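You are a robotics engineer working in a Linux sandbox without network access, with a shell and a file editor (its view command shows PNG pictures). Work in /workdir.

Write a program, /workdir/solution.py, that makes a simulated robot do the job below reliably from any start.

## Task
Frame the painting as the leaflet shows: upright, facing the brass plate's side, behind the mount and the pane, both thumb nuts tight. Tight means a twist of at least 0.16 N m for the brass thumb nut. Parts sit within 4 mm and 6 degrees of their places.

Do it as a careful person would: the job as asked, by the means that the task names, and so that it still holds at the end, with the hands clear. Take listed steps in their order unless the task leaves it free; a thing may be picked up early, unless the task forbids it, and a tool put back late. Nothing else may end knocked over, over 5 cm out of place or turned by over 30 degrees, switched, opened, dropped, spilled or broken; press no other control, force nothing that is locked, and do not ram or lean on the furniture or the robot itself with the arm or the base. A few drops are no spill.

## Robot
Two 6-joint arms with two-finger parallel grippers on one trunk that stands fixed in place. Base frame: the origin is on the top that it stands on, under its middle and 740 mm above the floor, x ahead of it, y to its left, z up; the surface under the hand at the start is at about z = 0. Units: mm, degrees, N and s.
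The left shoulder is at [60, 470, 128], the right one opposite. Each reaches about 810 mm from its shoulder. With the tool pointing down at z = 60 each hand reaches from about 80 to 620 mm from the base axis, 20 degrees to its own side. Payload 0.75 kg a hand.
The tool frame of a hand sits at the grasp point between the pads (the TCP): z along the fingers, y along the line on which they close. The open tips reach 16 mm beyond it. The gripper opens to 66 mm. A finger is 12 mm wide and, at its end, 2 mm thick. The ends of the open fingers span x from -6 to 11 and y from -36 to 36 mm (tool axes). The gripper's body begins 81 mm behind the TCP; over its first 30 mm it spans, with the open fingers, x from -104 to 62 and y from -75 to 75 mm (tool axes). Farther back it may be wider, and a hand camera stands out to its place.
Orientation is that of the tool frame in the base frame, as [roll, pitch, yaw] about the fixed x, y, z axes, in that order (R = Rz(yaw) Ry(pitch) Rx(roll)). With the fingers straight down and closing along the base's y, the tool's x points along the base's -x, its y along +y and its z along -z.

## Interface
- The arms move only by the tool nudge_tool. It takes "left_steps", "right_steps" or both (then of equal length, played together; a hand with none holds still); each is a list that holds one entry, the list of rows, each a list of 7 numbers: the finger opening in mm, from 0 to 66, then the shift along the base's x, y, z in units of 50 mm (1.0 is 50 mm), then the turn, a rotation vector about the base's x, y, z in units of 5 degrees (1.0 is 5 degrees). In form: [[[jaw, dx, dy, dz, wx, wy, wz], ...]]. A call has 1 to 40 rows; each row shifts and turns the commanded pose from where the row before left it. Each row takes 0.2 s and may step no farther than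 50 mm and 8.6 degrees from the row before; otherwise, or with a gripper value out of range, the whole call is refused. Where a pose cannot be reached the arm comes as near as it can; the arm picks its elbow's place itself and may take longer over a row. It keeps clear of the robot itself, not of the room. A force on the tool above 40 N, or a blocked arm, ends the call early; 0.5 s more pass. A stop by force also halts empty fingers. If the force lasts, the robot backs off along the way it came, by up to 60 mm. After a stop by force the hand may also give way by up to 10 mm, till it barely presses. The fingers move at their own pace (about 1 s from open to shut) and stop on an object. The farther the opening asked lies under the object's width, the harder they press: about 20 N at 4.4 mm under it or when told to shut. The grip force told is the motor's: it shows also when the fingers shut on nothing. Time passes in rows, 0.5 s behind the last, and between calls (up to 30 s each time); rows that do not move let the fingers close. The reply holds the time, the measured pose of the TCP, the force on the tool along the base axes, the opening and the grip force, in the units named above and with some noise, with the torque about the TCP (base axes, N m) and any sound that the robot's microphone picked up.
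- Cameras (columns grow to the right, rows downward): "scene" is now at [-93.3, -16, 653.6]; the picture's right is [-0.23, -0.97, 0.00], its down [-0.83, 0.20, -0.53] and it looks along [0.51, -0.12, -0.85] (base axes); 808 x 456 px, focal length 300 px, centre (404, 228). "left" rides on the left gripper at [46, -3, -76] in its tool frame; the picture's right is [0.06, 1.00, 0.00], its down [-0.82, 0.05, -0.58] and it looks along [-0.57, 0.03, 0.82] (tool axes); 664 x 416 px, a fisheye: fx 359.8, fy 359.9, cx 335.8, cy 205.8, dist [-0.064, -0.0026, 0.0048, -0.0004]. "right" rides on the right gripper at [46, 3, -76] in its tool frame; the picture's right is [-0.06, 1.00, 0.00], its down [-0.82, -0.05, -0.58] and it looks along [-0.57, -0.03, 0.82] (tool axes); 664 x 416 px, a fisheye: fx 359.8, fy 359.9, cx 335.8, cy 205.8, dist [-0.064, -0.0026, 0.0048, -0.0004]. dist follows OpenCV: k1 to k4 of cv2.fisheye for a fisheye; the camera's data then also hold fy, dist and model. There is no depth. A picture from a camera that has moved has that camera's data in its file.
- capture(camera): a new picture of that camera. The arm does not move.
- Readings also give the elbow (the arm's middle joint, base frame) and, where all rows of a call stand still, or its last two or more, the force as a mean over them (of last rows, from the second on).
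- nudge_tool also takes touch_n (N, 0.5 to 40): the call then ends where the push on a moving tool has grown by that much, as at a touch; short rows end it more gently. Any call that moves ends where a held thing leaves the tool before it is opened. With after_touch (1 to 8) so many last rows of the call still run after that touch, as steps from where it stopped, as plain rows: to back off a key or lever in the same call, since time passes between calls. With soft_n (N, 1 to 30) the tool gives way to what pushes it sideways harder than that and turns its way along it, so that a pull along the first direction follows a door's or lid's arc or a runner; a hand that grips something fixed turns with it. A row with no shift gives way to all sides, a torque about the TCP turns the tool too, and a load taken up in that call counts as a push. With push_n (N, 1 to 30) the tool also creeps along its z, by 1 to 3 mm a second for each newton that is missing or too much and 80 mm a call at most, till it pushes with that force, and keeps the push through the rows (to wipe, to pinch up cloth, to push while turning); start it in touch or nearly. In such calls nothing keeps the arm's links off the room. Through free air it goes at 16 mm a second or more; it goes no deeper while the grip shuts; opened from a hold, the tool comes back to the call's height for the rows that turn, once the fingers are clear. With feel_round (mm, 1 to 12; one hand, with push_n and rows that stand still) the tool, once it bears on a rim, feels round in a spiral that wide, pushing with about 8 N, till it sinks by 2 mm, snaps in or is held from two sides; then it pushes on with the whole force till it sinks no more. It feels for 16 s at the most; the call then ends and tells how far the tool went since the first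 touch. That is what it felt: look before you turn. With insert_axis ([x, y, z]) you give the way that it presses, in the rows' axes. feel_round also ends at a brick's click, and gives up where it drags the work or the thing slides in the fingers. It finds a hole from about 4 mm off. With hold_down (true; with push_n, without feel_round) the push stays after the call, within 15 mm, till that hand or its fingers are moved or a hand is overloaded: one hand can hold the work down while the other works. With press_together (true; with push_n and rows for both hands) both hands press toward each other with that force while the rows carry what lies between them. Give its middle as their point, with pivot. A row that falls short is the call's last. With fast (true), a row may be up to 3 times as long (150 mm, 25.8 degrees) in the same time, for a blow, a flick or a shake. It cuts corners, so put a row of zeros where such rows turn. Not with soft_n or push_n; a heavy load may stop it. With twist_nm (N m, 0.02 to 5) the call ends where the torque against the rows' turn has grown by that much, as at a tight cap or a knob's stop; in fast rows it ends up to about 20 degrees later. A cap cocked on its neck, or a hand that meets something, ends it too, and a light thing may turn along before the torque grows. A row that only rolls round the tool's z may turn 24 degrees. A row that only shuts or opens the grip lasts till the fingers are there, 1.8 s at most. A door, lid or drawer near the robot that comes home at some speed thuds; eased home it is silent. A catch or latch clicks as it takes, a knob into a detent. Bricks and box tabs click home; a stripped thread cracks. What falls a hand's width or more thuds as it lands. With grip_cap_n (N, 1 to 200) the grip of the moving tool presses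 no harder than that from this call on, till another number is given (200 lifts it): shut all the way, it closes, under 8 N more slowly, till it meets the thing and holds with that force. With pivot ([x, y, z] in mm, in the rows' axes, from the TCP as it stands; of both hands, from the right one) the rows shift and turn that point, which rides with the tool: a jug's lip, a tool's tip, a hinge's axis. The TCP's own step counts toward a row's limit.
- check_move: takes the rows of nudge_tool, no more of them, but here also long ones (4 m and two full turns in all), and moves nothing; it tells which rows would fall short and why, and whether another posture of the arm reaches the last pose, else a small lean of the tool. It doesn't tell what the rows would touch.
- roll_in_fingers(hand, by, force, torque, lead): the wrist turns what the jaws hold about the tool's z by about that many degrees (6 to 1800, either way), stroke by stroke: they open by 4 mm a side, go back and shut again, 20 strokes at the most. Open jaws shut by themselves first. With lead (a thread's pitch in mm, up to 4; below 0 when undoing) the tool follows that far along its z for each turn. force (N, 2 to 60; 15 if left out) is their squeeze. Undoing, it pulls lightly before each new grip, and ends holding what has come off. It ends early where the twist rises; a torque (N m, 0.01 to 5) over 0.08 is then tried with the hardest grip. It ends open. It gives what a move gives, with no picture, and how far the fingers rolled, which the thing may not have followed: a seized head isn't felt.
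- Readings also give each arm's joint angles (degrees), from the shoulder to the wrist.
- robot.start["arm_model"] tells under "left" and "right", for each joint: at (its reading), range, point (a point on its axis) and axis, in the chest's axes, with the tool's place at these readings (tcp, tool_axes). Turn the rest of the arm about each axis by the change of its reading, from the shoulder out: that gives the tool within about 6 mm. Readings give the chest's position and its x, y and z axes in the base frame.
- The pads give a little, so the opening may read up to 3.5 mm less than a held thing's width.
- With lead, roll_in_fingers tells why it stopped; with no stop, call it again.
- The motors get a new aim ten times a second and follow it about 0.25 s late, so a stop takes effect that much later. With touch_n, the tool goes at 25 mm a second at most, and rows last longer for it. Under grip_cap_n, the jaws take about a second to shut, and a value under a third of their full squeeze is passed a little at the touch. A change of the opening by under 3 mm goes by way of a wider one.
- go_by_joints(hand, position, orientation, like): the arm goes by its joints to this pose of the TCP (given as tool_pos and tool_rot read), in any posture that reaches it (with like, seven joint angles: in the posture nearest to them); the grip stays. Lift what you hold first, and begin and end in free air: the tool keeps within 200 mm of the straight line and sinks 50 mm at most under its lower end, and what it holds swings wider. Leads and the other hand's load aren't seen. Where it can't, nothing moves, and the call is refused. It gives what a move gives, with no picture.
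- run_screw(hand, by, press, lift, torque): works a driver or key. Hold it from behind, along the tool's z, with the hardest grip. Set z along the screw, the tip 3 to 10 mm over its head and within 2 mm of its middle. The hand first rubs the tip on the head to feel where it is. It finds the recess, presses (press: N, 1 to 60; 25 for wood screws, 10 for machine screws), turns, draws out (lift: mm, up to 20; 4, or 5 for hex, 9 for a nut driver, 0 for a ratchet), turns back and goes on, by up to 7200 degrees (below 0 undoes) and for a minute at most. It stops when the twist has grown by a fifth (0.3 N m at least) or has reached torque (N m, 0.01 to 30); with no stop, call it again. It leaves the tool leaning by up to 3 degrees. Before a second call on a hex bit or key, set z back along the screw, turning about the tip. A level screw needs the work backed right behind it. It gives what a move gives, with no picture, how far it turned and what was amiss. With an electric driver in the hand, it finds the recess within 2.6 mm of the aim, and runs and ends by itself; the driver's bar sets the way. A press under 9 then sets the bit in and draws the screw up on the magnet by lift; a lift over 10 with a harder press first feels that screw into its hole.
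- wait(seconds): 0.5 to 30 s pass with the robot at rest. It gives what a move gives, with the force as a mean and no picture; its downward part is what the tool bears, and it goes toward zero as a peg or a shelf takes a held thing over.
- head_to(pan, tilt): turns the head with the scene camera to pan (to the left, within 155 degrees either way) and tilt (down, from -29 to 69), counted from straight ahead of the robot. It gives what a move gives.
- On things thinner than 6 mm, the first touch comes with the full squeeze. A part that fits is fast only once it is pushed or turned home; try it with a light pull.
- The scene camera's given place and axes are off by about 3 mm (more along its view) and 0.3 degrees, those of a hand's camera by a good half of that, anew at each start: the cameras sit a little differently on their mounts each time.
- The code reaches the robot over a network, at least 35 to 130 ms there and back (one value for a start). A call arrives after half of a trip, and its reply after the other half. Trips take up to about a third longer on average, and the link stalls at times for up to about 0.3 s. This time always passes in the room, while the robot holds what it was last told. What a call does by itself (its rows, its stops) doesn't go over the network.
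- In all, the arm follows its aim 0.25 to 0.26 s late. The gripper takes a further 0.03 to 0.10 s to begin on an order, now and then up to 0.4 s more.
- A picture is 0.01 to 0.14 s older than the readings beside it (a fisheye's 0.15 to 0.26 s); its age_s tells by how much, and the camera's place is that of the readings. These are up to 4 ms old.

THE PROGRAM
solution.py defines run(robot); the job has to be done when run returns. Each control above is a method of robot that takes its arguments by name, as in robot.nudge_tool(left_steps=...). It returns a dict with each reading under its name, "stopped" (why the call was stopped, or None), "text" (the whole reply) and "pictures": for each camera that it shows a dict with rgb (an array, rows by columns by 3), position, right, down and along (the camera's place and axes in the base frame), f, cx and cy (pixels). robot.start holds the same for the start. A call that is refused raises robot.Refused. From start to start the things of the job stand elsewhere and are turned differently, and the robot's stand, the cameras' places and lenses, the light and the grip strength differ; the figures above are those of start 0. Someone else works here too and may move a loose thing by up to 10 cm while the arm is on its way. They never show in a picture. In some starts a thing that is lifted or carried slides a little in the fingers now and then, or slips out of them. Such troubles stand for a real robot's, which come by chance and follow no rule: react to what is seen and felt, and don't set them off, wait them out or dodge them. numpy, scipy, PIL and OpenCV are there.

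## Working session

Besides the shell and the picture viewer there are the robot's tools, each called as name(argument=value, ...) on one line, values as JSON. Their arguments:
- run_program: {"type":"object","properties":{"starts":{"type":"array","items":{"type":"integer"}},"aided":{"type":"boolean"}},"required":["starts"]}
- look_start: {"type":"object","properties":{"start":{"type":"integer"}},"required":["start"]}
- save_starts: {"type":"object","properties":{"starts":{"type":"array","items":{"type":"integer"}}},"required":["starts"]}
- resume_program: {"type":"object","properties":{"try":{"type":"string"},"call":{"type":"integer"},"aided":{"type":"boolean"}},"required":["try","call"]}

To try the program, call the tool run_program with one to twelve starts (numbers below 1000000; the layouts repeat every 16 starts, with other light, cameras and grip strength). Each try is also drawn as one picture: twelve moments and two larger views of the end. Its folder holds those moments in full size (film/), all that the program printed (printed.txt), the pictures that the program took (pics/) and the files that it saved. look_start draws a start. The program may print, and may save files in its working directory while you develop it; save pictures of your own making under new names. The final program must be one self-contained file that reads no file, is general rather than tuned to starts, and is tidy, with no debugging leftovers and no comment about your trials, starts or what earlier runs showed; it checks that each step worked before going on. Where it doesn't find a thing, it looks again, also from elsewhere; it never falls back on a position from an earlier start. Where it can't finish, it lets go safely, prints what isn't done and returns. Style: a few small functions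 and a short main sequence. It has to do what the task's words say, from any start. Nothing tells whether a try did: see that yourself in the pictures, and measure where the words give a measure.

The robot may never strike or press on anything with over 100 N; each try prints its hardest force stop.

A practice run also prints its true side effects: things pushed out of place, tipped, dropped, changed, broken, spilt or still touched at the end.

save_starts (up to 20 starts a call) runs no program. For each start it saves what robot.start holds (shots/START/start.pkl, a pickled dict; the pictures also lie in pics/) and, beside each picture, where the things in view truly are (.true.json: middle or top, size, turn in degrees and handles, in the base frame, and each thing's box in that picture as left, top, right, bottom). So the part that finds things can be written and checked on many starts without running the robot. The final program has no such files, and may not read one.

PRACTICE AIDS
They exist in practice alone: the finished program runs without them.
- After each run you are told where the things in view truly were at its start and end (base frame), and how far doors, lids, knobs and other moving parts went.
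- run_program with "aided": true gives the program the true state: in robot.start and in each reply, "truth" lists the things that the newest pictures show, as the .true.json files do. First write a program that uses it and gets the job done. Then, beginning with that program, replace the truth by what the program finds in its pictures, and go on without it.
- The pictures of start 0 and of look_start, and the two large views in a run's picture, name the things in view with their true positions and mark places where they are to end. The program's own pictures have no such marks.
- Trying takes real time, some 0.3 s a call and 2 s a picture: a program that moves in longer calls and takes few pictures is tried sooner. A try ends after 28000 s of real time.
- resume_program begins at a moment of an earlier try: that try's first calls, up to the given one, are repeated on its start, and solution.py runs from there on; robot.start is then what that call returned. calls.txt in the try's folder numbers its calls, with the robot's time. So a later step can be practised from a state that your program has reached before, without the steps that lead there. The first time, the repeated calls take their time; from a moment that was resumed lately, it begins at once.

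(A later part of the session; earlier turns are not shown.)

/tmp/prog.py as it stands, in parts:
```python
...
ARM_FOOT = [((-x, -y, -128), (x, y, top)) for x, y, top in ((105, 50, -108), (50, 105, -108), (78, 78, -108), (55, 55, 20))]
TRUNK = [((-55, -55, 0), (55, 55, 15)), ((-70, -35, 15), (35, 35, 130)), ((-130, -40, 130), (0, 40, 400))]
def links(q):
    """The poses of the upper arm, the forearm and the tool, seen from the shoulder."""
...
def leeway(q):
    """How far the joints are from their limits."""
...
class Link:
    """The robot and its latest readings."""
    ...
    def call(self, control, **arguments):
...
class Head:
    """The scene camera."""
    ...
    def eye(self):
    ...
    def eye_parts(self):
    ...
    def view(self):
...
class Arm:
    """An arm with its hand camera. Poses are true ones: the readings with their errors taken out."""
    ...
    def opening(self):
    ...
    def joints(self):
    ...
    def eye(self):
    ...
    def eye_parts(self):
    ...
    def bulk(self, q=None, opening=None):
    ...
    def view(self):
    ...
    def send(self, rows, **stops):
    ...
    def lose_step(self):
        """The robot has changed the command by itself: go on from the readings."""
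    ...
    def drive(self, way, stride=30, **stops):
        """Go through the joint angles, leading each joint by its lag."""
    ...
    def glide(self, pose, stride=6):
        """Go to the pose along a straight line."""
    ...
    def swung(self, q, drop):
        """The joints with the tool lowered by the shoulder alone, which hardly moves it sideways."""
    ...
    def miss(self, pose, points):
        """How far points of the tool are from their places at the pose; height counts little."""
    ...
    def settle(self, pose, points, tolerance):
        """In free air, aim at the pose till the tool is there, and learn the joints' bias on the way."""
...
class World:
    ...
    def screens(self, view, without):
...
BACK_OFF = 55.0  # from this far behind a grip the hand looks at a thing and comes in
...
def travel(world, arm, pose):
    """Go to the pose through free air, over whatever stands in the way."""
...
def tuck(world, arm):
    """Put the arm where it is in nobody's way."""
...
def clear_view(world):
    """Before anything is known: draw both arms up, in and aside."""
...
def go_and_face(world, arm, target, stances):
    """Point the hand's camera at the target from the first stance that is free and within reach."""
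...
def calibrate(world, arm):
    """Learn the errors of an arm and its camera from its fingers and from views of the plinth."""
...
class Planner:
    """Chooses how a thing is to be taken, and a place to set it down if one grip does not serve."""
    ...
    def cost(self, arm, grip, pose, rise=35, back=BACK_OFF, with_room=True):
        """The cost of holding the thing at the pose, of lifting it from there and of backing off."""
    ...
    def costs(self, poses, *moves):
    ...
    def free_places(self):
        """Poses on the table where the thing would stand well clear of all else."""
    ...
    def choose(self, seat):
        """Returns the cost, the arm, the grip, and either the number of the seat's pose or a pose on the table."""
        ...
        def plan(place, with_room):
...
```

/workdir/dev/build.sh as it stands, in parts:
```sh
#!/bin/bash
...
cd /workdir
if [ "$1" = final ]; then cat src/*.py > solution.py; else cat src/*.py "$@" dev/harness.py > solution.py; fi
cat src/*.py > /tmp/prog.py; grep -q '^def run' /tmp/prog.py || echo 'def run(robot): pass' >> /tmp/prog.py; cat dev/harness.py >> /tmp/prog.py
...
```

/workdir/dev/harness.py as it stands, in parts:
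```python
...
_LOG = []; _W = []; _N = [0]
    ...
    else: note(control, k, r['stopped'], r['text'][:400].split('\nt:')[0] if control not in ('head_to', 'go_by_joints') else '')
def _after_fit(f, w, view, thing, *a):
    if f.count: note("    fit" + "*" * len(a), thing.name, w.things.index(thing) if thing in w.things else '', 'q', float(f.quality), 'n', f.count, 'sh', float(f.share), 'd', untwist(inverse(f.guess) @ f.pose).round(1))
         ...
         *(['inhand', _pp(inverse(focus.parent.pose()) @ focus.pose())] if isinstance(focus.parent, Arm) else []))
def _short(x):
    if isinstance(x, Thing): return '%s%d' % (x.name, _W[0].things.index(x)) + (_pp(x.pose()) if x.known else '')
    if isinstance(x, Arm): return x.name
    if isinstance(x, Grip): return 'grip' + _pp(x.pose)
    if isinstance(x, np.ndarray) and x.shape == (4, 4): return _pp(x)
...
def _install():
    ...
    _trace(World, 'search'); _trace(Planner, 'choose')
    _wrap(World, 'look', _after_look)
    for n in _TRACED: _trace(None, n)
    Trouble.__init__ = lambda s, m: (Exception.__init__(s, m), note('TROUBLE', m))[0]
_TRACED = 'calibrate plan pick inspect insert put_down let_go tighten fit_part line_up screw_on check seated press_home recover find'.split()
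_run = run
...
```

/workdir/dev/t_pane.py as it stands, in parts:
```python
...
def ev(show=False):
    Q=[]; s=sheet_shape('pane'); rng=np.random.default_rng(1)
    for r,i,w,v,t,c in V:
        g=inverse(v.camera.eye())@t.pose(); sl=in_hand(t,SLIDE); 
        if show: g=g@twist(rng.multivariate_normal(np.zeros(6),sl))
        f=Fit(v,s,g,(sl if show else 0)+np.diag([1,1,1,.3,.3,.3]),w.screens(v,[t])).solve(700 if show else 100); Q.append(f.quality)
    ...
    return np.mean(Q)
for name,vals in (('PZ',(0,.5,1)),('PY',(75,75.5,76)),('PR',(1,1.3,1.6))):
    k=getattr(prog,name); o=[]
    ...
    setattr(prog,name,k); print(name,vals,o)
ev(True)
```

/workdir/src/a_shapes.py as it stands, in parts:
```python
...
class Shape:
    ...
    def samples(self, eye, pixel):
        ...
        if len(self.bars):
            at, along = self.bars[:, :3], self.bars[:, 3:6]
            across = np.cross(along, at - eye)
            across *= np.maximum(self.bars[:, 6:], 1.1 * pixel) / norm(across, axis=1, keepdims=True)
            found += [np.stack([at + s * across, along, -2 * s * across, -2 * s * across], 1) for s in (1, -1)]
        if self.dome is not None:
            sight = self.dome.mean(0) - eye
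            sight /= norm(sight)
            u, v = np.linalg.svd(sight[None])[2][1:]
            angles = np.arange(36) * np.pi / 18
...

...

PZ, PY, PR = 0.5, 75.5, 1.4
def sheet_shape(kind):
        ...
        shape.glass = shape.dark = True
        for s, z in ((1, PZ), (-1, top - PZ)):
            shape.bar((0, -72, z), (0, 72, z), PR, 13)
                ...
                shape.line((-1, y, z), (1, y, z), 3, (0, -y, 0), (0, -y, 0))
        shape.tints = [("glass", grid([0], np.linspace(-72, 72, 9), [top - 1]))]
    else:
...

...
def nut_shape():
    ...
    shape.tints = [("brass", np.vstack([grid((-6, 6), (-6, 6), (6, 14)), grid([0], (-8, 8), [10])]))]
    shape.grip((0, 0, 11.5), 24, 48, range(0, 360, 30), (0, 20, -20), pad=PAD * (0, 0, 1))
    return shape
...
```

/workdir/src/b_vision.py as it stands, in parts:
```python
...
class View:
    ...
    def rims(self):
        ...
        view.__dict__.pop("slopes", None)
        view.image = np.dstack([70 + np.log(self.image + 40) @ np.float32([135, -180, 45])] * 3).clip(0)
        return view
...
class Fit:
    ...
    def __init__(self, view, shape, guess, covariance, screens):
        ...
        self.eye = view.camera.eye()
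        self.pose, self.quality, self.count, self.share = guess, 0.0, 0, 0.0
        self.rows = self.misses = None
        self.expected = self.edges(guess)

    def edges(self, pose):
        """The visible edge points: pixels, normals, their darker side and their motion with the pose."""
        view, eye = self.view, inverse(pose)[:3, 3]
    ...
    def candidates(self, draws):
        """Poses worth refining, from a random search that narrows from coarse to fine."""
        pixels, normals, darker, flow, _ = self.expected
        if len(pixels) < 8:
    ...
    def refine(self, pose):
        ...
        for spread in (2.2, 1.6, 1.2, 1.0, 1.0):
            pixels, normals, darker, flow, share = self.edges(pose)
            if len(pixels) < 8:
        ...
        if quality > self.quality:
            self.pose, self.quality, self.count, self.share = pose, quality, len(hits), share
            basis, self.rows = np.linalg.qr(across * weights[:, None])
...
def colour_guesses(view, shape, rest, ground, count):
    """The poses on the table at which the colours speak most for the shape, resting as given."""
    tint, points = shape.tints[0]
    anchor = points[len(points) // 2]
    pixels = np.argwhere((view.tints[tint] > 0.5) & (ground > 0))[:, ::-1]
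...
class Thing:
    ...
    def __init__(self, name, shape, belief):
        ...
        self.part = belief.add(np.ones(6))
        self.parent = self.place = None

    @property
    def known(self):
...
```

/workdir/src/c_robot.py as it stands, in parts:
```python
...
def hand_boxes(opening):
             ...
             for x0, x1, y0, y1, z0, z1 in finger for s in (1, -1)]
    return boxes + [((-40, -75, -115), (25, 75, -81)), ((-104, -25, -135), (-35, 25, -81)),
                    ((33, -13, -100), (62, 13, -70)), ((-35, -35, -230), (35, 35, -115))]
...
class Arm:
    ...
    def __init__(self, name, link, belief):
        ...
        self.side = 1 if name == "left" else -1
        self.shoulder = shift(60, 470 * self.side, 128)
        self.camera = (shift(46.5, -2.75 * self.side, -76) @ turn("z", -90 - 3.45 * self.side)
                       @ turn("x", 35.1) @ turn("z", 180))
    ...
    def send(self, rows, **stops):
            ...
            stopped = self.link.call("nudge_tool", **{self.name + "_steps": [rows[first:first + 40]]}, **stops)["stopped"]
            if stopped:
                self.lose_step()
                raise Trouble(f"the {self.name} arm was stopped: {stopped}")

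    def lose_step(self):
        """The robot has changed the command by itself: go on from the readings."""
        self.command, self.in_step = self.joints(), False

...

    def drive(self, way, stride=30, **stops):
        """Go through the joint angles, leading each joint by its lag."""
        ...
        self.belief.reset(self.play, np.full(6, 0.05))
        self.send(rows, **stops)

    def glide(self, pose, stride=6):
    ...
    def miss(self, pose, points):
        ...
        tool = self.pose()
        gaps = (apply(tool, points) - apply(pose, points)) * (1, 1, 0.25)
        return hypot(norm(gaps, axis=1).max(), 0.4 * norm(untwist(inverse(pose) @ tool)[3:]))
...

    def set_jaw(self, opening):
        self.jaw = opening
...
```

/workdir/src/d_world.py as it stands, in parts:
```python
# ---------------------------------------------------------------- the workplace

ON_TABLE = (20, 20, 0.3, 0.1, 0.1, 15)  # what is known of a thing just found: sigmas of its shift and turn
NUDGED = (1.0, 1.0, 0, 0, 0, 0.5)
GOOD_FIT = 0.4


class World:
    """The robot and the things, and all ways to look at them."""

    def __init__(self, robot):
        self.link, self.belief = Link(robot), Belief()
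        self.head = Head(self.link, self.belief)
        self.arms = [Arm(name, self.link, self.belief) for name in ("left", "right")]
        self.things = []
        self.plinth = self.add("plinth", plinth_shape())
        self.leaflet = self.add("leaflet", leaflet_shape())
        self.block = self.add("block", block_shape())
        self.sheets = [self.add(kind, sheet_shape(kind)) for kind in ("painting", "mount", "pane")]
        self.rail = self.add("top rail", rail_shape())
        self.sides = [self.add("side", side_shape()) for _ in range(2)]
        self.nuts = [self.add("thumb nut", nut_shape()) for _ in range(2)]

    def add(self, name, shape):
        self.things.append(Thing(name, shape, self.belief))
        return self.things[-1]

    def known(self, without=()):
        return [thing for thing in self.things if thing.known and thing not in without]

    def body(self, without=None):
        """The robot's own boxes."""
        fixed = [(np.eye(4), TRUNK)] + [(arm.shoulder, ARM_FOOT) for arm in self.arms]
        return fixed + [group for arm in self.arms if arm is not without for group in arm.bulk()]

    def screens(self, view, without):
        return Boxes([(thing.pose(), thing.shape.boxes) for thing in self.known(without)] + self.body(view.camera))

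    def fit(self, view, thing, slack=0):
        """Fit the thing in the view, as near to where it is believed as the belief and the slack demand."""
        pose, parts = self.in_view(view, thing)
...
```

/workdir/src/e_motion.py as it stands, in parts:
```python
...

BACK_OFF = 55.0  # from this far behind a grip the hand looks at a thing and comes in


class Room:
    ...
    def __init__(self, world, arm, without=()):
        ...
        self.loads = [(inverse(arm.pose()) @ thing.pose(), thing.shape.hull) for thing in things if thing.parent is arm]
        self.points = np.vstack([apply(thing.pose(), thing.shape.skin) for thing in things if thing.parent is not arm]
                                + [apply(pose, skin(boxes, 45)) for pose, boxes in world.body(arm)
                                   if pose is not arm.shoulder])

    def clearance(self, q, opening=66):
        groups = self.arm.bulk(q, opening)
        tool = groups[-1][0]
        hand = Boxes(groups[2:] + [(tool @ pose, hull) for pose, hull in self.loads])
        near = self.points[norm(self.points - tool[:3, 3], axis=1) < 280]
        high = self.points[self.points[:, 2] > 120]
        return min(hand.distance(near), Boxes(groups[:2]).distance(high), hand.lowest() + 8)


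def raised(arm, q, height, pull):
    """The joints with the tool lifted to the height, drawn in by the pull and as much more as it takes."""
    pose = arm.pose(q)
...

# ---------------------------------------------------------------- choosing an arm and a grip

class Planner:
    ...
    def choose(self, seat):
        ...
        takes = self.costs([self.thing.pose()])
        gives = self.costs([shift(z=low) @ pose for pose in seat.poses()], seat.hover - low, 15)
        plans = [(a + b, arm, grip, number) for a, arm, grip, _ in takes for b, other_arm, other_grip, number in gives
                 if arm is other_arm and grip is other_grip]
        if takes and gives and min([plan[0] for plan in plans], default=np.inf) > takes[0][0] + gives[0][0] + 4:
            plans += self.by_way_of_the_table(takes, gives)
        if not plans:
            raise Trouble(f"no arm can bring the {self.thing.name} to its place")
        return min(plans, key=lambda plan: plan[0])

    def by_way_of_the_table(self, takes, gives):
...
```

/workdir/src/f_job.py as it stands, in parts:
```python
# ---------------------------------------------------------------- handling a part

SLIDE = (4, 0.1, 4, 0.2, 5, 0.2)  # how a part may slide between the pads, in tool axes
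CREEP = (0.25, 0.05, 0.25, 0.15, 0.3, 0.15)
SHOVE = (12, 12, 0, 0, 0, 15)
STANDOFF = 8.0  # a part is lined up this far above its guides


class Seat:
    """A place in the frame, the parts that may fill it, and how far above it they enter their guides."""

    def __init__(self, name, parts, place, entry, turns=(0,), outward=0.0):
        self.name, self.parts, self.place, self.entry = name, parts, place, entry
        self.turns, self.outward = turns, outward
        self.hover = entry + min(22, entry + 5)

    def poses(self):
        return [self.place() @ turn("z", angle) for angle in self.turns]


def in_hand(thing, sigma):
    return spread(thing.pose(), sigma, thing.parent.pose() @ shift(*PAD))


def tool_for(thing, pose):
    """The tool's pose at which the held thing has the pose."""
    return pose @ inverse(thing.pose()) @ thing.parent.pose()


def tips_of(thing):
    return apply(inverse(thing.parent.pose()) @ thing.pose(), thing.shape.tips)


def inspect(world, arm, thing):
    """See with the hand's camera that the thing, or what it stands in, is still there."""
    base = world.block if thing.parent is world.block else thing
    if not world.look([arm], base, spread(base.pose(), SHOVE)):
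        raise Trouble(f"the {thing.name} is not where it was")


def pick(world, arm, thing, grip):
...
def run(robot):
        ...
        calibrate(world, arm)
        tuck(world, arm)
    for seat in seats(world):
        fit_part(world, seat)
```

```bash
cd /workdir/dev && python3 - <<'EOF'
from ed import *
sub('a','''            across *= np.maximum(self.bars[:, 6:], 1.1 * pixel) / norm(across, axis=1, keepdims=True)
''','''            across /= norm(across, axis=1, keepdims=True)
            across *= np.maximum(self.bars[:, 6:] * (abs(across[:, :1]) if self.glass else 1), PW * pixel)
''')
sub('a','PZ, PY, PR = 0.5, 75.5, 1.4','PZ, PY, PR, PW, PG = 0, 76, 1.5, 1.2, 1')
sub('b','np.float32([135, -180, 45])','np.float32([135, -180, 45]) * PG')
sub('dev/t_pane.py',"(('PZ',(0,.5,1)),('PY',(75,75.5,76)),('PR',(1,1.3,1.6)))","(('PZ',(-.3,0,.3)),('PY',(75.7,76,76.3)),('PR',(1.3,1.5,1.7)),('PW',(1,1.2,1.4,1.6)),('PG',(1,1.5,2)))")
sub('dev/t_pane.py',"    for r,i,w,v,t,c in V:\n","    for r,i,w,v,t,c in V:\n        v.__dict__.pop('rims',0)\n")
sub('dev/t_pane.py',"ev(True)\n","if sys.argv[1:]: ev(True)\n")
EOF
cd .. && dev/build.sh >/dev/null; cd dev; python3 t_pane.py
```

```text
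PZ (-0.3, 0, 0.3) ['0.517', '0.514', '0.506']
PY (75.7, 76, 76.3) ['0.512', '0.514', '0.515']
PR (1.3, 1.5, 1.7) ['0.492', '0.514', '0.502']
PW (1, 1.2, 1.4, 1.6) ['0.494', '0.514', '0.524', '0.524']
PG (1, 1.5, 2) ['0.514', '0.555', '0.537']
```

```bash
cd /workdir/dev && cat > t_p2.py <<'EOF'
exec(open('t_pane.py').read().split('def ev')[0])
prog.PW=1.4; prog.PG=1.5
s=sheet_shape('pane')
for r,i,w,v,t,c in V:
    if (r,i) not in (('3',280),('3',281),('3',282),('0',291)): continue
    g=inverse(v.camera.eye())@t.pose()
    f=Fit(v,s,g,np.diag([1,1,1,.3,.3,.3]),w.screens(v,[t])).solve()
    px,n,d,fl,sh=f.edges(f.pose); o,st=f.view.nearest_edges(px,n,d,1.0)
    print(r,i,'%.2f'%f.quality,' '.join('%.1f:%d'%(a*k,b*10) for a,b,k in zip(o,st,d)))
EOF
python3 t_p2.py
```

```text
0 291 0.56 -1.1:8 -1.1:8 -1.1:8 -0.4:8 -0.4:8 -0.4:8 -0.4:5 -0.4:5 -0.4:5 -0.3:3 -0.3:3 -0.3:3 -0.1:7 -0.4:7 -0.2:7 -0.0:7 -0.1:7 -0.3:8 -0.1:8 -0.1:8 -0.3:8 -0.3:7 -0.2:8 -0.4:8 -0.2:8 0.0:7 -0.3:3 -0.1:0 0.5:2 -0.9:2 1.0:0 -0.3:1 0.4:5 0.1:5 0.6:6 0.3:6 0.6:6 -0.5:2 0.2:6 0.7:5 0.5:5 -1.7:3 0.7:1 -0.9:0 1.7:2 0.3:2 -1.0:1 2.1:0 -0.3:7 0.5:7 0.4:7 0.4:7 0.3:8 0.5:7 0.1:8 0.2:7 0.5:8 0.4:8 0.6:8 0.4:8 -0.5:8 0.6:2 -0.2:2 -0.2:0 0.3:2 0.8:1 0.7:0 -0.3:1 -0.2:5 -0.3:5 -0.1:6 -0.2:6 -0.3:6 -0.1:4 -0.1:4 0.4:7 0.1:1 1.1:0 -0.2:2 0.3:3 0.3:1 1.2:3
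3 280 0.60 -0.3:5 -0.1:4 0.1:4 1.9:3 -1.3:3 -1.5:3 -1.3:5 -1.3:5 -1.3:5 1.5:3 0.2:2 0.2:2 -0.2:5 -0.2:6 -0.4:6 -0.2:6 -0.5:5 -0.4:6 -0.6:5 -0.2:6 -0.6:6 -0.5:5 -0.2:5 -0.2:6 -0.4:6 -1.7:4 -1.1:7 -1.4:7 -1.3:7 -0.5:6 -0.7:7 -0.6:6 -0.9:4 2.2:4 0.3:6 0.4:4 -0.2:4 -0.1:5 -1.2:3 -0.1:5 -0.5:0 0.8:2 0.1:2 -0.4:6 -0.9:5 -0.0:7 -0.0:6 0.0:6 0.1:6 0.2:6 0.3:6 -0.1:6 -0.1:5 0.1:6 -0.2:6 -0.4:6 -0.2:6 -0.5:6 -0.5:6 -0.4:6 -0.5:6 0.4:6 -0.0:7 -0.2:7 -0.4:7 -0.1:6 -0.3:7 -0.4:6 -0.3:3 1.2:2 -0.5:5 0.4:1 0.6:1 -0.8:7 -1.0:4 0.1:1 0.1:4 0.0:1 -2.6:0 0.1:2 -0.3:6 -1.8:8 -0.3:6 0.0:6 0.0:6
3 281 0.61 -0.1:8 -0.0:8 0.0:8 1.3:7 1.0:6 -1.3:8 -0.5:8 -0.3:8 -0.1:8 -0.1:8 0.1:8 -0.1:8 0.2:8 0.3:8 0.1:8 -2.3:8 -0.3:8 0.1:2 -0.3:4 1.3:5 -2.9:0 -1.5:8 0.6:8 -0.9:5 -0.5:1 -0.7:5 0.7:4 -1.4:4 -0.2:5 0.6:8 0.5:8 0.4:8 0.2:8 0.1:8 -0.0:8 -0.4:4 -2.5:8 0.5:8 0.1:8 0.2:8 0.3:8
3 282 0.56 -0.4:7 -0.4:7 -0.4:7 -1.1:8 -1.1:8 -1.1:8 -1.2:7 -1.0:7 -1.0:7 -0.3:5 -0.2:5 -0.3:5 -0.0:8 -0.2:6 -0.2:6 -0.2:5 -0.6:7 -0.9:8 -0.9:8 -0.9:8 -0.8:8 -0.8:7 -0.4:7 -0.2:7 -0.0:8 0.1:7 -2.1:0 0.3:1 -1.3:2 1.7:0 -0.7:1 -0.4:3 -0.2:8 0.5:6 0.5:6 0.5:6 0.6:7 0.5:7 0.4:6 1.9:4 -1.7:0 1.0:0 -0.2:1 0.2:4 1.0:5 1.2:3 -0.3:8 0.1:7 0.1:7 0.1:6 0.4:7 0.2:7 0.4:7 0.1:8 0.3:8 0.3:7 0.2:7 -0.1:7 -0.4:8 -2.1:5 -0.0:1 -0.1:1 -1.2:0 -0.2:1 2.1:0 1.1:2 -0.5:8 0.1:6 0.0:6 -0.0:6 -0.0:7 -0.1:6 1.0:7 -2.4:0 -0.3:1 -0.0:1 -0.1:4 -0.8:3 -0.0:6
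```

```bash
cd /workdir/dev && python3 - <<'EOF'
from ed import *
block('a','''            at, along = self.bars[:, :3]''','''        if self.dome is not None:
            sight''','''            at, along = self.bars[:, :3], self.bars[:, 3:6]
            across = np.cross(along, at - eye)
            across /= norm(across, axis=1, keepdims=True)
            radius = self.bars[:, 6] * (abs(across[:, 0]) if self.glass else 1)
            across *= np.maximum(radius, 1.25 * pixel)[:, None]
            found += [np.stack([at + s * across, along, -2 * s * across, -2 * s * across], 1)[radius > 0.15 * pixel]
                      for s in (1, -1)]
''')
sub('a','PZ, PY, PR, PW, PG = 0, 76, 1.5, 1.2, 1\n','')
block('a','        for s, z in ((1, PZ)','        shape.tints = [("glass"','''        for s, z in ((1, 0), (-1, top)):
            shape.bar((0, -72, z), (0, 72, z), 1.5, 13)
            shape.bar((0, s * 76, 5), (0, s * 76, top - 5), 1.5, 7)
            for y in (-76.5, 76.5):
                shape.line((-1, y, z), (1, y, z), 3, (0, -y, 0), (0, -y, 0))
''')
sub('b','np.float32([135, -180, 45]) * PG','np.float32([195, -260, 65])')
sub('b','[70 + np.log','[100 + np.log')
sub('b','''        self.parent = self.place = None

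''','''        self.parent = self.place = self.grip = None

    def forget(self):
        self.parent = self.place = self.grip = None

''')
open('../src/d_world.py','w').write('''# ---------------------------------------------------------------- the workplace
# Doubts are given as sigmas of a shift along and a turn about x, y and z.

JUST_FOUND = (20, 20, 0.3, 0.1, 0.1, 15)
SHOVED = (10, 10, 0, 0, 0, 12)
NUDGED = (2, 2, 0, 0, 0, 1)
IN_GUIDES = (0.7, 1.2, 0.3, 0.3, 0.7, 1.2)
GOOD_FIT = 0.4


class World:
    """The robot and the things, and all ways to look at them."""

    def __init__(self, robot):
        self.link, self.belief = Link(robot), Belief()
        self.head = Head(self.link, self.belief)
        self.arms = [Arm(name, self.link, self.belief) for name in ("left", "right")]
        self.things = []
        self.plinth = self.add("plinth", plinth_shape())
        self.leaflet = self.add("leaflet", leaflet_shape())
        self.block = self.add("block", block_shape())
        self.sheets = [self.add(kind, sheet_shape(kind)) for kind in ("painting", "mount", "pane")]
        self.rail = self.add("top rail", rail_shape())
        self.sides = [self.add("side", side_shape()) for _ in range(2)]
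        self.nuts = [self.add("thumb nut", nut_shape()) for _ in range(2)]
        self.slots = {sheet: shift(slot * SLOT_PITCH, 0, SLOT_FLOOR) for sheet, slot in zip(self.sheets, (-1, 1, 0))}
        for sheet in self.sheets:
            sheet.parent, sheet.place = self.block, self.slots[sheet]
            self.belief.reset(sheet.part, IN_GUIDES)

    def add(self, name, shape):
        self.things.append(Thing(name, shape, self.belief))
        return self.things[-1]

    def known(self, without=()):
        return [thing for thing in self.things if thing.known and thing not in without]

    def body(self, without=None):
        """The robot's own boxes."""
        fixed = [(np.eye(4), TRUNK)] + [(arm.shoulder, ARM_FOOT) for arm in self.arms]
        return fixed + [group for arm in self.arms if arm is not without for group in arm.bulk()]

    def screens(self, view, without):
        return Boxes([(thing.pose(), thing.shape.boxes) for thing in self.known(without)] + self.body(view.camera))

    @staticmethod
    def in_view(view, thing):
        return lambda: inverse(view.camera.eye()) @ thing.pose(), np.r_[view.camera.eye_parts(), thing.parts()]

    def fit(self, view, thing):
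        """Fit the thing in the view, as near to where it is believed as the belief demands."""
        pose, parts = self.in_view(view, thing)
        doubt = self.belief.doubt(pose, parts) + np.diag([0.1] * 3 + [0.02] * 3)
        return Fit(view, thing.shape, pose(), doubt, self.screens(view, [thing])).solve()

    def accept(self, view, thing, fit):
        self.belief.update(*self.in_view(view, thing), fit.pose, fit.rows, fit.misses)

    def observe(self, view, thing):
        """Correct the belief by the thing if the view shows it, and tell how well it fits."""
        fit = self.fit(view, thing)
        if fit.quality > GOOD_FIT:
            self.accept(view, thing, fit)
        return fit.quality

    def track(self, views, thing, slack):
        """Tell whether the views show the thing. It has moved, within the slack, if that fits them clearly better."""
        edge_on = [view for view in views if thing in self.sheets and thing.parent is view.camera]
        telling = [view for view in views if view not in edge_on]
        before, outcomes = (self.belief.mean, self.belief.cov), []
        for first, moved in [(0, False)] + [(k, True) for k in range(len(telling))]:
            self.belief.mean, self.belief.cov = map(np.copy, before)
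            self.belief.blur(thing.part, slack * moved)
            fits = [self.observe(view, thing) for view in telling[first:] + telling[:first] + edge_on]
            score = np.maximum(np.subtract(fits, 0.04 * moved), GOOD_FIT).sum() - 0.01 * moved
            outcomes.append((score, max(fits[:len(telling)], default=0), self.belief.mean, self.belief.cov))
        _, best, self.belief.mean, self.belief.cov = max(outcomes, key=lambda outcome: outcome[0])
        return best > GOOD_FIT

    def look(self, cameras, without=None):
        """Take a picture with each camera, and correct the belief by the frame and the parts that stand about."""
        views = [camera.view() for camera in cameras]
        self.plinth_seen = self.track(views, self.plinth, spread(self.plinth.pose(), NUDGED))
        for view, thing in product(views, self.known([without, self.plinth, self.leaflet, self.block] + self.nuts)):
            self.observe(view, thing)
        return views

    def confirm(self, view, thing):
        """Tell whether the view shows the thing, by its edges and its colours, about where it is believed."""
        if not self.track([view], thing, spread(thing.pose(), SHOVED)):
            return False
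        return not thing.shape.tints or colour_score(view, thing.shape, thing.pose(), view.free)[0] > -0.3

    def search(self, view, thing, guesses=None):
        """Look for the thing at the guesses, or else all over the table."""
        riders = [other for other in self.things if other.parent is thing]
        shape = thing.shape
        if thing is self.block:
            shape = joined([(np.eye(4), shape)] + [(rider.place, rider.shape) for rider in riders])
        taken = [(other.pose(), other.shape.hull) for other in self.known([thing] + riders)]
        ground = view.free if thing is self.leaflet else bare_table(view, Boxes(taken + self.body(view.camera)))
        screens, back = self.screens(view, [thing] + riders), inverse(view.camera.eye())
        best, best_score = None, 0.6
        for guess in guesses or colour_guesses(view, shape, np.eye(4), ground, 14):
            doubt = spread(guess, (5, 5, 0.5, 0.1, 0.1, 6))
            doubt += self.belief.doubt(lambda: inverse(view.camera.eye()) @ guess, view.camera.eye_parts())
            fit = Fit(view, shape, back @ guess, doubt, screens).solve(400)
            score = fit.quality + 0.5 * colour_score(view, shape, view.camera.eye() @ fit.pose, ground)[0]
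            if fit.quality > 0.25 and score > best_score:
                best, best_score = fit, score
        if best:
            thing.put(level(view.camera.eye() @ best.pose), JUST_FOUND)
            self.accept(view, thing, best)
        return best

    def survey(self, camera):
        """Forget the loose things that the camera should see and does not, then search for all that are missing."""
        view = camera.view()
        loose = [thing for thing in self.things if thing.parent is None and thing not in self.sheets]
        for thing in loose:
            if thing.known and self.fit(view, thing).share > 0.6 and not self.confirm(view, thing):
                thing.forget()
        for thing in loose:
            if not thing.known:
                self.search(view, thing)


def level(pose):
    """The pose set upright on the table."""
    return shift(*pose[:2, 3]) @ turn("z", degrees(atan2(pose[1, 0], pose[0, 0])))


''')
sub('b','''        self.pose, self.quality, self.count, self.share = guess, 0.0, 0, 0.0
        self.rows = self.misses = None
        self.expected = self.edges(guess)
''','''        self.pose, self.quality, self.rows, self.misses = guess, 0.0, None, None
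        *self.expected, self.share = self.edges(guess)
''')
sub('b','pixels, normals, darker, flow, _ = self.expected','pixels, normals, darker, flow = self.expected')
sub('b','pixels, normals, darker, flow, share = self.edges(pose)','pixels, normals, darker, flow, _ = self.edges(pose)')
sub('b','self.pose, self.quality, self.count, self.share = pose, quality, len(hits), share','self.pose, self.quality = pose, quality')
sub('b','their darker side and their motion with the pose."""','darker sides, motion with the pose, and their share of all."""')
sub('b','''    tint, points = shape.tints[0]
''','''    if not shape.tints:
        return []
    tint, points = shape.tints[0]
''')
# ---- robot
sub('c','''    def set_jaw(self''','''    def roll(self, angle, pace, **stops):
        """Turn the last joint alone, by the pace a row. Tells whether a stop on torque ended it."""
        count = int(abs(angle) / pace) + 1
        axis = links(self.command)[2][:3, 2]
        self.command = self.command + (0, 0, 0, 0, 0, angle)
        return self.send([[float(self.jaw), 0, 0, 0, *(axis * angle / count / 5).tolist()]] * count, **stops)

    def set_jaw(self''')
sub('c','''            if stopped:
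                self.lose_step()
                raise Trouble(f"the {self.name} arm was stopped: {stopped}")
''','''            if stopped:
                self.lose_step()
                if stops and "torque" in stopped:
                    return True
                raise Trouble(f"the {self.name} arm was stopped: {stopped}")
        return False
''')
sub('c','def drive(self, way, stride=30, **stops):','def drive(self, way, stride=30):')
sub('c','        self.send(rows, **stops)\n','        self.send(rows)\n')
sub('c','(1, 1, 0.25)','(1, 1, 0.35)')
sub('c','''        self.shoulder = shift(60, 470 * self.side, 128)
''','''        self.shoulder = shift(60, 470 * self.side, 128)
''')
sub('c','((-40, -75, -115), (25, 75, -81))','((-40, -75, -115), (33, 75, -81))')
# ---- motion
block('e','        self.points = np.vstack([apply(thing.pose(), thing.shape.skin)','def raised','''        self.points = np.vstack([apply(thing.pose(), thing.shape.skin) for thing in things if thing.parent is not arm]
                                + [apply(pose, skin(boxes, 45)) for pose, boxes in world.body(arm)])
        self.high = self.points[self.points[:, 2] > 150]
        self.column = apply(arm.shoulder, grid([0], [0], range(-120, 60, 15)))

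    def clearance(self, q, opening=66):
        *limbs, (tool, hand) = self.arm.bulk(q, opening)
        laden = Boxes([(tool, hand)] + [(tool @ pose, hull) for pose, hull in self.loads])
        near = self.points[norm(self.points - tool[:3, 3], axis=1) < 280]
        as_read = Boxes([(self.arm.shoulder @ links(q)[2], hand)])
        return min(laden.distance(near), laden.lowest() + 8, Boxes(limbs).distance(self.high),
                   2 * (as_read.distance(self.column) - BODY_GAP))


''')
sub('e','comes in\n','comes in\nBODY_GAP = 92.0  # the robot does not let a hand come nearer to its own shoulder\'s axis\n')
sub('e','''        gives = self.costs([shift(z=low) @ pose for pose in seat.poses()], seat.hover - low, 15)
''','''        gives = self.costs([shift(z=low) @ pose for pose in seat.poses()], seat.hover - low, 15)
        if self.thing in self.world.nuts:
            gives = [give for give in gives if lean(give[2].pose) < 1]
''')
sub('e','''# ---------------------------------------------------------------- choosing an arm''','''def look_around(world, found):
    """Survey the table with the head's camera, and from ever more places with the hands', until found()."""
    for arm in world.arms:
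        tuck(world, arm)
    for pan, tilt in ((0, 55), (-20, 62), (20, 62), (0, 55)):
        world.link.call("head_to", pan=pan, tilt=tilt)
        world.survey(world.head)
        if pan == 0 and found():
            return True
    for arm, ys in zip(world.arms[::-1], ((-420, -220, -30), (30, 220, 420))):
        for y, x in product(ys, (190, 400)):
            stances = [(distance, tilt, roll) for roll in (0, 90, -90) for distance in (380, 440) for tilt in (-15, 0, 20)]
            if not found() and go_and_face(world, arm, np.array([x, y, 0]), stances):
                world.survey(arm)
        tuck(world, arm)
    return found()


# ---------------------------------------------------------------- choosing an arm''')
sub('e','''        tuck(world, arm)
    world.link.call("head_to", pan=0, tilt=55)
''','''        tuck(world, arm)
''')
open('../src/f_job.py','w').write('''# ---------------------------------------------------------------- handling a part

SLIDE = (4, 0.1, 4, 0.2, 5, 0.2)  # how a part may slide between the pads, in tool axes
CREEP = (0.25, 0.05, 0.25, 0.15, 0.3, 0.15)
STANDOFF, BITE = 8.0, 7.0  # a part is lined up so far above its guides, and first let in by so much
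SNUG, TIGHT = 0.1, 0.23  # N m


class Seat:
    """A place on a base, the parts that may fill it, and how far above it they enter their guides."""

    def __init__(self, name, parts, base, place, entry, turns=(0,), outward=0.0):
        self.name, self.parts, self.base, self.place, self.entry = name, parts, base, place, entry
        self.turns, self.outward = turns, outward
        self.hover = entry + min(22, entry + 3)
        self.done = False

    def poses(self):
        return [self.base.pose() @ self.place() @ turn("z", angle) for angle in self.turns]

    def gap(self, thing):
        """How far the thing's lower end is beside its place, and above it."""
        tips = thing.shape.tips
        gaps = [apply(thing.pose(), tips) - apply(pose, tips) for pose in self.poses()]
        return min((norm(gap[:, :2], axis=1).max(), gap[:, 2].max()) for gap in gaps)

    def holds(self, thing):
        aside, height = self.gap(thing)
        return aside < 3.8 and abs(height) < 2.6 and lean(thing.pose()) < 4

    def free_parts(self):
        """The parts that are known and not built in elsewhere."""
        return [part for part in self.parts if part.known and (part.parent is not self.base or self.gap(part)[0] < 30)]


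def in_hand(thing, sigma):
    if thing.shape.dome is not None:
        sigma = np.minimum(sigma, (9, 9, 9, 0.2, 0.2, 0.2))
    return spread(thing.pose(), sigma, thing.parent.pose() @ shift(*PAD))


def tool_for(thing, pose):
    """The tool's pose at which the held thing has the pose."""
    return pose @ inverse(thing.pose()) @ thing.parent.pose()


def tips_of(thing):
    return apply(inverse(thing.parent.pose()) @ thing.pose(), thing.shape.tips)


def is_held(thing):
    return max(thing.grip.width - 4.5, 0.4) < thing.parent.opening() < thing.grip.width + 2


def watch(world, thing, cameras):
    """See how the thing lies in the fingers."""
    if not is_held(thing):
        raise Trouble(f"the fingers do not hold the {thing.name}")
    world.belief.blur(thing.part, in_hand(thing, CREEP))
    if not (world.track(world.look(cameras, thing), thing, in_hand(thing, SLIDE))
            or world.track(world.look({*cameras, world.head}, thing), thing, 9 * in_hand(thing, SLIDE))):
        raise Trouble(f"the {thing.name} is not seen in the fingers")


def inspect(world, arm, thing, closely):
    """See with the hand's camera that the thing is still there, and how exactly it stands."""
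    before, (view,) = thing.pose(), world.look([arm], thing)
    if thing.parent:
        seen = world.confirm(view, thing.parent) | (thing.parent is world.plinth) and world.observe(view, thing) > GOOD_FIT
    elif closely and thing in world.sides:
        middle = shift(*np.mean(thing.shape.hull[0], 0))
        seen = world.search(view, thing, [before @ middle @ turn("z", a) @ inverse(middle) for a in range(0, 360, 15)])
    else:
        seen = world.confirm(view, thing)
    if not seen and not thing.parent:
        thing.forget()
    if not seen or abs(untwist(inverse(before) @ thing.pose())).max() > 25:
        raise Trouble(f"the {thing.name} is not where it was")


def pick(world, arm, thing, grip, rise):
    arm.jaw = 66
    travel(world, arm, thing.pose() @ grip.pose @ shift(z=-BACK_OFF))
    inspect(world, arm, thing, True)
    arm.jaw = grip.opening
    arm.glide(thing.pose() @ grip.pose @ shift(z=-34), 10)
    inspect(world, arm, thing, False)
    arm.glide(thing.pose() @ grip.pose @ shift(z=-1))
    arm.settle(thing.pose() @ grip.pose, [PAD], 1)
    arm.set_jaw(0)
    x, _, z, _, pitch, _ = untwist(inverse(arm.pose()) @ thing.pose() @ grip.pose)
    held = arm.pose() @ twist((x, 0, z, 0, pitch, 0)) @ inverse(grip.pose)
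    thing.put(held, (0.8, 0.4, 0.8, 0.7, 1, 0.7), arm, arm.pose() @ shift(*PAD))
    thing.grip = grip
    if is_held(thing):
        arm.glide(shift(z=rise) @ arm.pose())
    watch(world, thing, [arm, world.head])


def let_go(arm, opening):
    """Open the fingers and draw them back, straight as far as the arm reaches."""
    arm.set_jaw(opening)
    backs = [arm.pose() @ shift(z=-back) for back in (42, 34, 28, 22, 16)]
    arm.glide(next((pose for pose in backs if leeway(arm.solve(pose)) > -3), backs[-1]), 8)


def put_down(world, thing, place):
    arm = thing.parent
    travel(world, arm, tool_for(thing, shift(z=35) @ place))
    watch(world, thing, [arm, world.head])
    arm.glide(tool_for(thing, shift(z=6) @ place))
    arm.settle(tool_for(thing, shift(z=5) @ place), tips_of(thing), 1.5)
    arm.glide(tool_for(thing, shift(z=-1) @ level(thing.pose())))
    thing.put(level(thing.pose()), (2, 2, 0.3, 0.1, 0.1, 3))
    let_go(arm, thing.grip.opening)


def post_watcher(world, arm, seat):
    """Bring the other hand's camera to where it sees the part enter."""
    other, = [each for each in world.arms if each is not arm]
    target = apply(seat.poses()[0], (0, 0, seat.entry + 10))
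    x, y, _ = target - other.shoulder[:3, 3]
    facing = degrees(atan2(*seat.base.pose()[1::-1, 0]) - atan2(y, x))
    stances = [(distance, tilt, 0, facing - other.side * aside)
               for distance in (290, 330, 380) for aside in (35, 50, 20, 65) for tilt in (36, 46)]
    return [other] if go_and_face(world, other, target, stances) else [world.head]


def line_up(world, thing, mouth, cameras):
    """Hold the thing just above mouth(), and see that it is there."""
    arm = thing.parent

    def aim():
        return arm.pose(arm.swung(arm.solve(tool_for(thing, mouth())), -STANDOFF))

    arm.glide(aim())
    for _ in range(4):
        arm.settle(aim(), tips_of(thing), 1)
        watch(world, thing, cameras)
        if not world.plinth_seen:
            raise Trouble("the plinth is not where it was")
        if arm.miss(aim(), tips_of(thing)) < 1.3:
            return


def enter(world, thing, seat, above, cameras):
    """Let the held thing's lower end into its guides; lift it and aim again where it lands on them."""
    arm = thing.parent
    for _ in range(5):
        line_up(world, thing, partial(above, seat.entry), cameras)
        arm.drive([arm.swung(arm.joints(), seat.gap(thing)[1] - seat.entry + BITE)], 3)
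        watch(world, thing, cameras)
        aside, height = seat.gap(thing)
        if aside < 4 and height < seat.entry - 2.6:
            return
        arm.drive([arm.swung(arm.joints(), -14)], 5)
        watch(world, thing, cameras)
    raise Trouble(f"the {thing.name} does not enter")


def lower(world, thing, seat, above, cameras):
    """Slide the thing down its guides, as far as the fingers have room."""
    behind = thing in world.sheets[1:] and seat.base is world.plinth
    for height in np.linspace(seat.entry - BITE, 11 if behind else 1, 2 + int(seat.entry / 36))[1:]:
        thing.parent.glide(tool_for(thing, above(height) @ shift(seat.outward)))
        watch(world, thing, cameras)
        if seat.gap(thing)[1] > height + 7:
            raise Trouble(f"the {thing.name} sticks in its guides")


def insert(world, thing, seat, number):
    arm = thing.parent

    def above(height):
        return shift(z=height) @ seat.poses()[number]

    travel(world, arm, tool_for(thing, above(seat.hover)))
    cameras = post_watcher(world, arm, seat) + [arm]
    watch(world, thing, cameras)
    enter(world, thing, seat, above, cameras)
    if thing in world.nuts:
        thing.put(above(seat.gap(thing)[1]), (0.3, 0.3, 1, 0.1, 0.1, 0.1), seat.base)
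        tighten(world, arm, thing, seat, cameras)
    else:
        lower(world, thing, seat, above, cameras[:1])
        thing.put(above(0) @ shift(seat.outward / 2), IN_GUIDES, seat.base)
    let_go(arm, 7 if thing in world.sheets else thing.grip.opening)
    seen = world.track(world.look(cameras, thing), thing, spread(thing.pose(), (1, 1, 5, 1, 1, 3)))
    seat.done = seen and seat.holds(thing)


def grip_nut_afresh(world, arm, nut, cameras):
    """Open, wind the wrist back, and shut on the nut again right on the axis of its rod."""
    arm.set_jaw(38)
    arm.roll(-150 - arm.command[5], 23)
    world.belief.blur(world.plinth.part, spread(world.plinth.pose(), NUDGED) / 16)
    world.belief.blur(nut.part, np.diag([0, 0, 0.5, 0, 0, 0]))
    if not world.track(world.look(cameras, nut), nut, spread(nut.pose(), (1, 1, 2, 0, 0, 0))):
        raise Trouble("the thumb nut is not seen on its rod")
    pose = level(arm.pose()) @ turn("x", 180)
    pose[:3, 3] = apply(nut.pose(), nut.shape.grips[0].pose[:3, 3])
    arm.settle(pose, [PAD * (0, 0, 1)], 0.75)
    arm.set_jaw(0)


def tighten(world, arm, nut, seat, cameras):
    """Run the nut down in long strokes; once it bears on the rail, turn it slowly up to the torque."""
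    snug = False
    for _ in range(18):
        grip_nut_afresh(world, arm, nut, cameras)
        if snug and seat.holds(nut) and arm.roll(56, 1.5, twist_nm=TIGHT):
            return
        snug = arm.roll(146 - arm.command[5], 8, twist_nm=SNUG)
    raise Trouble("the thumb nut does not get tight")


def carry(world, seat):
    """Take a part and bring it to the seat, or to a place on the table from where it can be brought there."""
    plans = [(Planner(world, part).choose(seat), part) for part in seat.free_parts()]
    (cost, arm, grip, where), thing = min(plans, key=lambda plan: plan[0][0] - 99 * (plan[1].parent is seat.base))
    if cost == np.inf:
        raise Trouble(f"no arm can bring the {thing.name} to its place")
    grip.cost += 1
    pick(world, arm, thing, grip, way_out(thing, seat))
    if np.ndim(where):
        put_down(world, thing, where)
    else:
        insert(world, thing, seat, where)
    grip.cost -= 1


def way_out(thing, seat):
    """How far the thing has to rise to come free."""
    aside, height = seat.gap(thing)
    return max(seat.hover - height, 0) if aside < 30 else 35


def set_aside(world, thing):
    """Put a held sheet back into its slot, and anything else on a free place on the table."""
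    if thing in world.sheets:
        return insert(world, thing, Seat("slot", [thing], world.block, lambda: world.slots[thing], 30 - SLOT_FLOOR), 0)
    planner, grip = Planner(world, thing), copy(thing.grip)
    grip.pose = tool_for(thing, np.eye(4))
    places = sorted(planner.free_places(), key=lambda place: planner.cost(thing.parent, grip, place, with_room=False))
    if not places:
        raise Trouble("the table has no free place")
    put_down(world, thing, min(places[:40], key=lambda place: planner.cost(thing.parent, grip, place)))


def free_hands(world, seat):
    """After a mishap: set aside what is still held, and let go of all else."""
    for arm, thing in product(world.arms, world.things):
        if thing.parent is arm and is_held(thing):
            arm.glide(shift(z=way_out(thing, seat)) @ arm.pose())
            tuck(world, world.arms[arm is world.arms[0]])
            watch(world, thing, [arm, world.head])
            set_aside(world, thing)
        elif thing.parent is arm:
            thing.forget()
    for arm in world.arms:
        if arm.jaw == 0:
            let_go(arm, arm.opening() + 12)


def fill(world, seat):
    """Try again and again to get a part into the seat."""
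    for _ in range(8):
        if not look_around(world, lambda: world.plinth.known and seat.free_parts()):
            raise Trouble(f"no part for the {seat.name} is to be found")
        try:
            carry(world, seat)
        except Trouble as trouble:
            print(f"{seat.name}: {trouble}; trying again")
            free_hands(world, seat)
        if seat.done:
            return
    raise Trouble(f"the {seat.name} does not go in")


# ---------------------------------------------------------------- the job

def between_sides(world, groove):
    """The place on the plinth of a sheet that runs in the same groove of both sides, as they stand."""
    back = inverse(world.plinth.pose())
    places = sorted((back @ side.pose() for side in world.sides), key=lambda place: place[1, 3])
    right, left = [apply(place, (-8.5, s * groove * GROOVE_PITCH, SIDE_HEIGHT)) for place, s in zip(places, (1, -1))]
    x, y, _ = left - right
    return shift(*(left + right)[:2] / 2, BED) @ turn("z", degrees(atan2(-x, y)))


def seats(world):
    """The leaflet's steps, in its order."""
    def fixed(y, z, yaw=0):
        return lambda: shift(0, y, z) @ turn("z", yaw)

    plinth, ends, top = world.plinth, (("right", -1), ("left", 1)), BED + SIDE_HEIGHT
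    roof = top - LIP + RAIL_HEIGHT
    return ([Seat(f"{name} side", world.sides, plinth, fixed(s * ROD_Y, BED, s * 90), ROD_TOP - BED, outward=1.2)
             for name, s in ends]
            + [Seat(sheet.name, [sheet], plinth, partial(between_sides, world, groove), SIDE_HEIGHT)
               for sheet, groove in zip(world.sheets, (1, 0, -1))]
            + [Seat("top rail", [world.rail], plinth, fixed(0, top - LIP), ROD_TOP - top, (0, 180))]
            + [Seat(f"{name} thumb nut", world.nuts, plinth, fixed(s * ROD_Y, roof), ROD_TOP - roof, range(0, 360, 60))
               for name, s in ends])


def get_ready(world):
    clear_view(world)
    if not look_around(world, lambda: world.plinth.known):
        raise Trouble("the plinth is not to be found")
    for arm in world.arms:
        calibrate(world, arm)
        tuck(world, arm)


def run(robot):
    world = World(robot)
    steps = seats(world)
    try:
        get_ready(world)
        for seat in steps:
            fill(world, seat)
    except Trouble as trouble:
        print(f"Giving up: {trouble}. Not done: {', '.join(seat.name for seat in steps if not seat.done)}.")
    for arm in world.arms:
        tuck(world, arm)
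''')
sub('e','''        if not plans:
            raise Trouble(f"no arm can bring the {self.thing.name} to its place")
        return min(plans, key=lambda plan: plan[0])
''','''        return min(plans, key=lambda plan: plan[0], default=(np.inf, None, None, None))
''')
sub('a','shape.grip((0, 0, 11.5)','shape.grip((0, 0, 10.5)')
sub('d','''        self.things = []
''','''        self.things, self.plinth_seen = [], False
''')
# harness
block('dev/harness.py','def _after_fit','def _short','''_FITS = []
def _after_fit(f, w, view, thing, *a):
    _FITS.append('%s%s:%.2f' % (getattr(view.camera, 'name', 'h')[0], w.things.index(thing) if thing in w.things else 'F', f.quality))
def _after_track(r, w, views, focus, *a, **k):
    c = apply(focus.pose(), np.mean(focus.shape.hull[0], 0))
    T = [t for t in _LOG[-1][3].get('truth', []) if t['name'].split()[-1] == focus.name.split()[-1]]
    t = min(T, key=lambda t: norm(t['centre'] - c)) if T else None
    note('   =', r, _short(focus), 'mid', c.round(1), *(['TRUE', t['centre'], int(t['yaw']), t['tilt']] if t else []),
         *(['inhand', _pp(inverse(focus.parent.pose()) @ focus.pose())] if isinstance(focus.parent, Arm) else []), 'Q', *[x.split(':')[0][0] + x[-3:] for x in _FITS])
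    _FITS.clear()
def _flush(*a, **k):
    if _FITS: note('    fits', *[x for x in _FITS if not x.endswith('0.00')])
    _FITS.clear()
''')
sub('dev/harness.py',"    _wrap(World, 'look', _after_look)\n","    _wrap(World, 'track', _after_track, _flush); _wrap(World, 'look', _flush); _wrap(None, 'calibrate', _flush); _trace(Thing, 'forget'); _trace(Seat, 'holds')\n    _wrap(World, 'confirm', lambda r, w, v, t: note('   confirm', r, t.name, float(colour_score(v, t.shape, t.pose(), v.free)[0]) if t.shape.tints else ''))\n")
sub('dev/harness.py',"'calibrate plan pick inspect insert put_down let_go tighten fit_part line_up screw_on check seated press_home recover find'","'calibrate pick insert put_down tighten fill line_up lower free_hands set_aside'")
sub('dev/harness.py',"    if isinstance(x, Arm): return x.name\n","    if isinstance(x, (Arm, Seat)): return x.name\n")
EOF
cat t_plan.py
```

```text
from off import *
class Fake:
    Refused=KeyError
    def __init__(s,n): s.start=pickle.load(open(f'/workdir/shots/{n}/start.pkl','rb'))
def setq(w,a,T):
    w.link.reading[a.name+'_tool_pos']=T[:3,3].tolist(); w.link.reading[a.name+'_tool_rot']=Rotation.from_matrix(T[:3,:3]).as_euler('xyz',degrees=True).tolist()
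def mk(n):
    w=World(Fake(n))
    for a in w.arms: setq(w,a,a.shoulder@turn('z',5*a.side)@shift(200,0,175)@DOWN)
    for k,T in truth(n):
        t=[t for t in w.things if t.name.split()[-1]==k and not t.known][0]; t.put(T,np.ones(6)*.1)
    return w
if __name__=='__main__':
  for n in map(int,sys.argv[1:]):
    w=mk(n); out=[]; t0=time.time()
    for seat in seats(w):
      try:
        for _ in range(3):
            loose=[p for p in seat.parts if p.parent is not w.plinth]; up=20*(loose[0] in w.sheets)
            (c,arm,grip,where),t=min(((Planner(w,p).choose(seat),p) for p in loose),key=lambda i:i[0][0])
            out.append('%s:%s%.0f(%.1f)'%(t.name.split()[-1][:4],arm.name[0],lean(grip.pose),c)+('>%.0f,%.0f'%tuple(where[:2,3]) if np.ndim(where) else ''))
            if np.ndim(where): t.put(where,np.ones(6))
            else: t.put(seat.poses()[where],np.ones(6),w.plinth); break
      except Trouble as e: out.append(str(e))
    print(n,'%.0fs'%(time.time()-t0),*out,flush=True)
```

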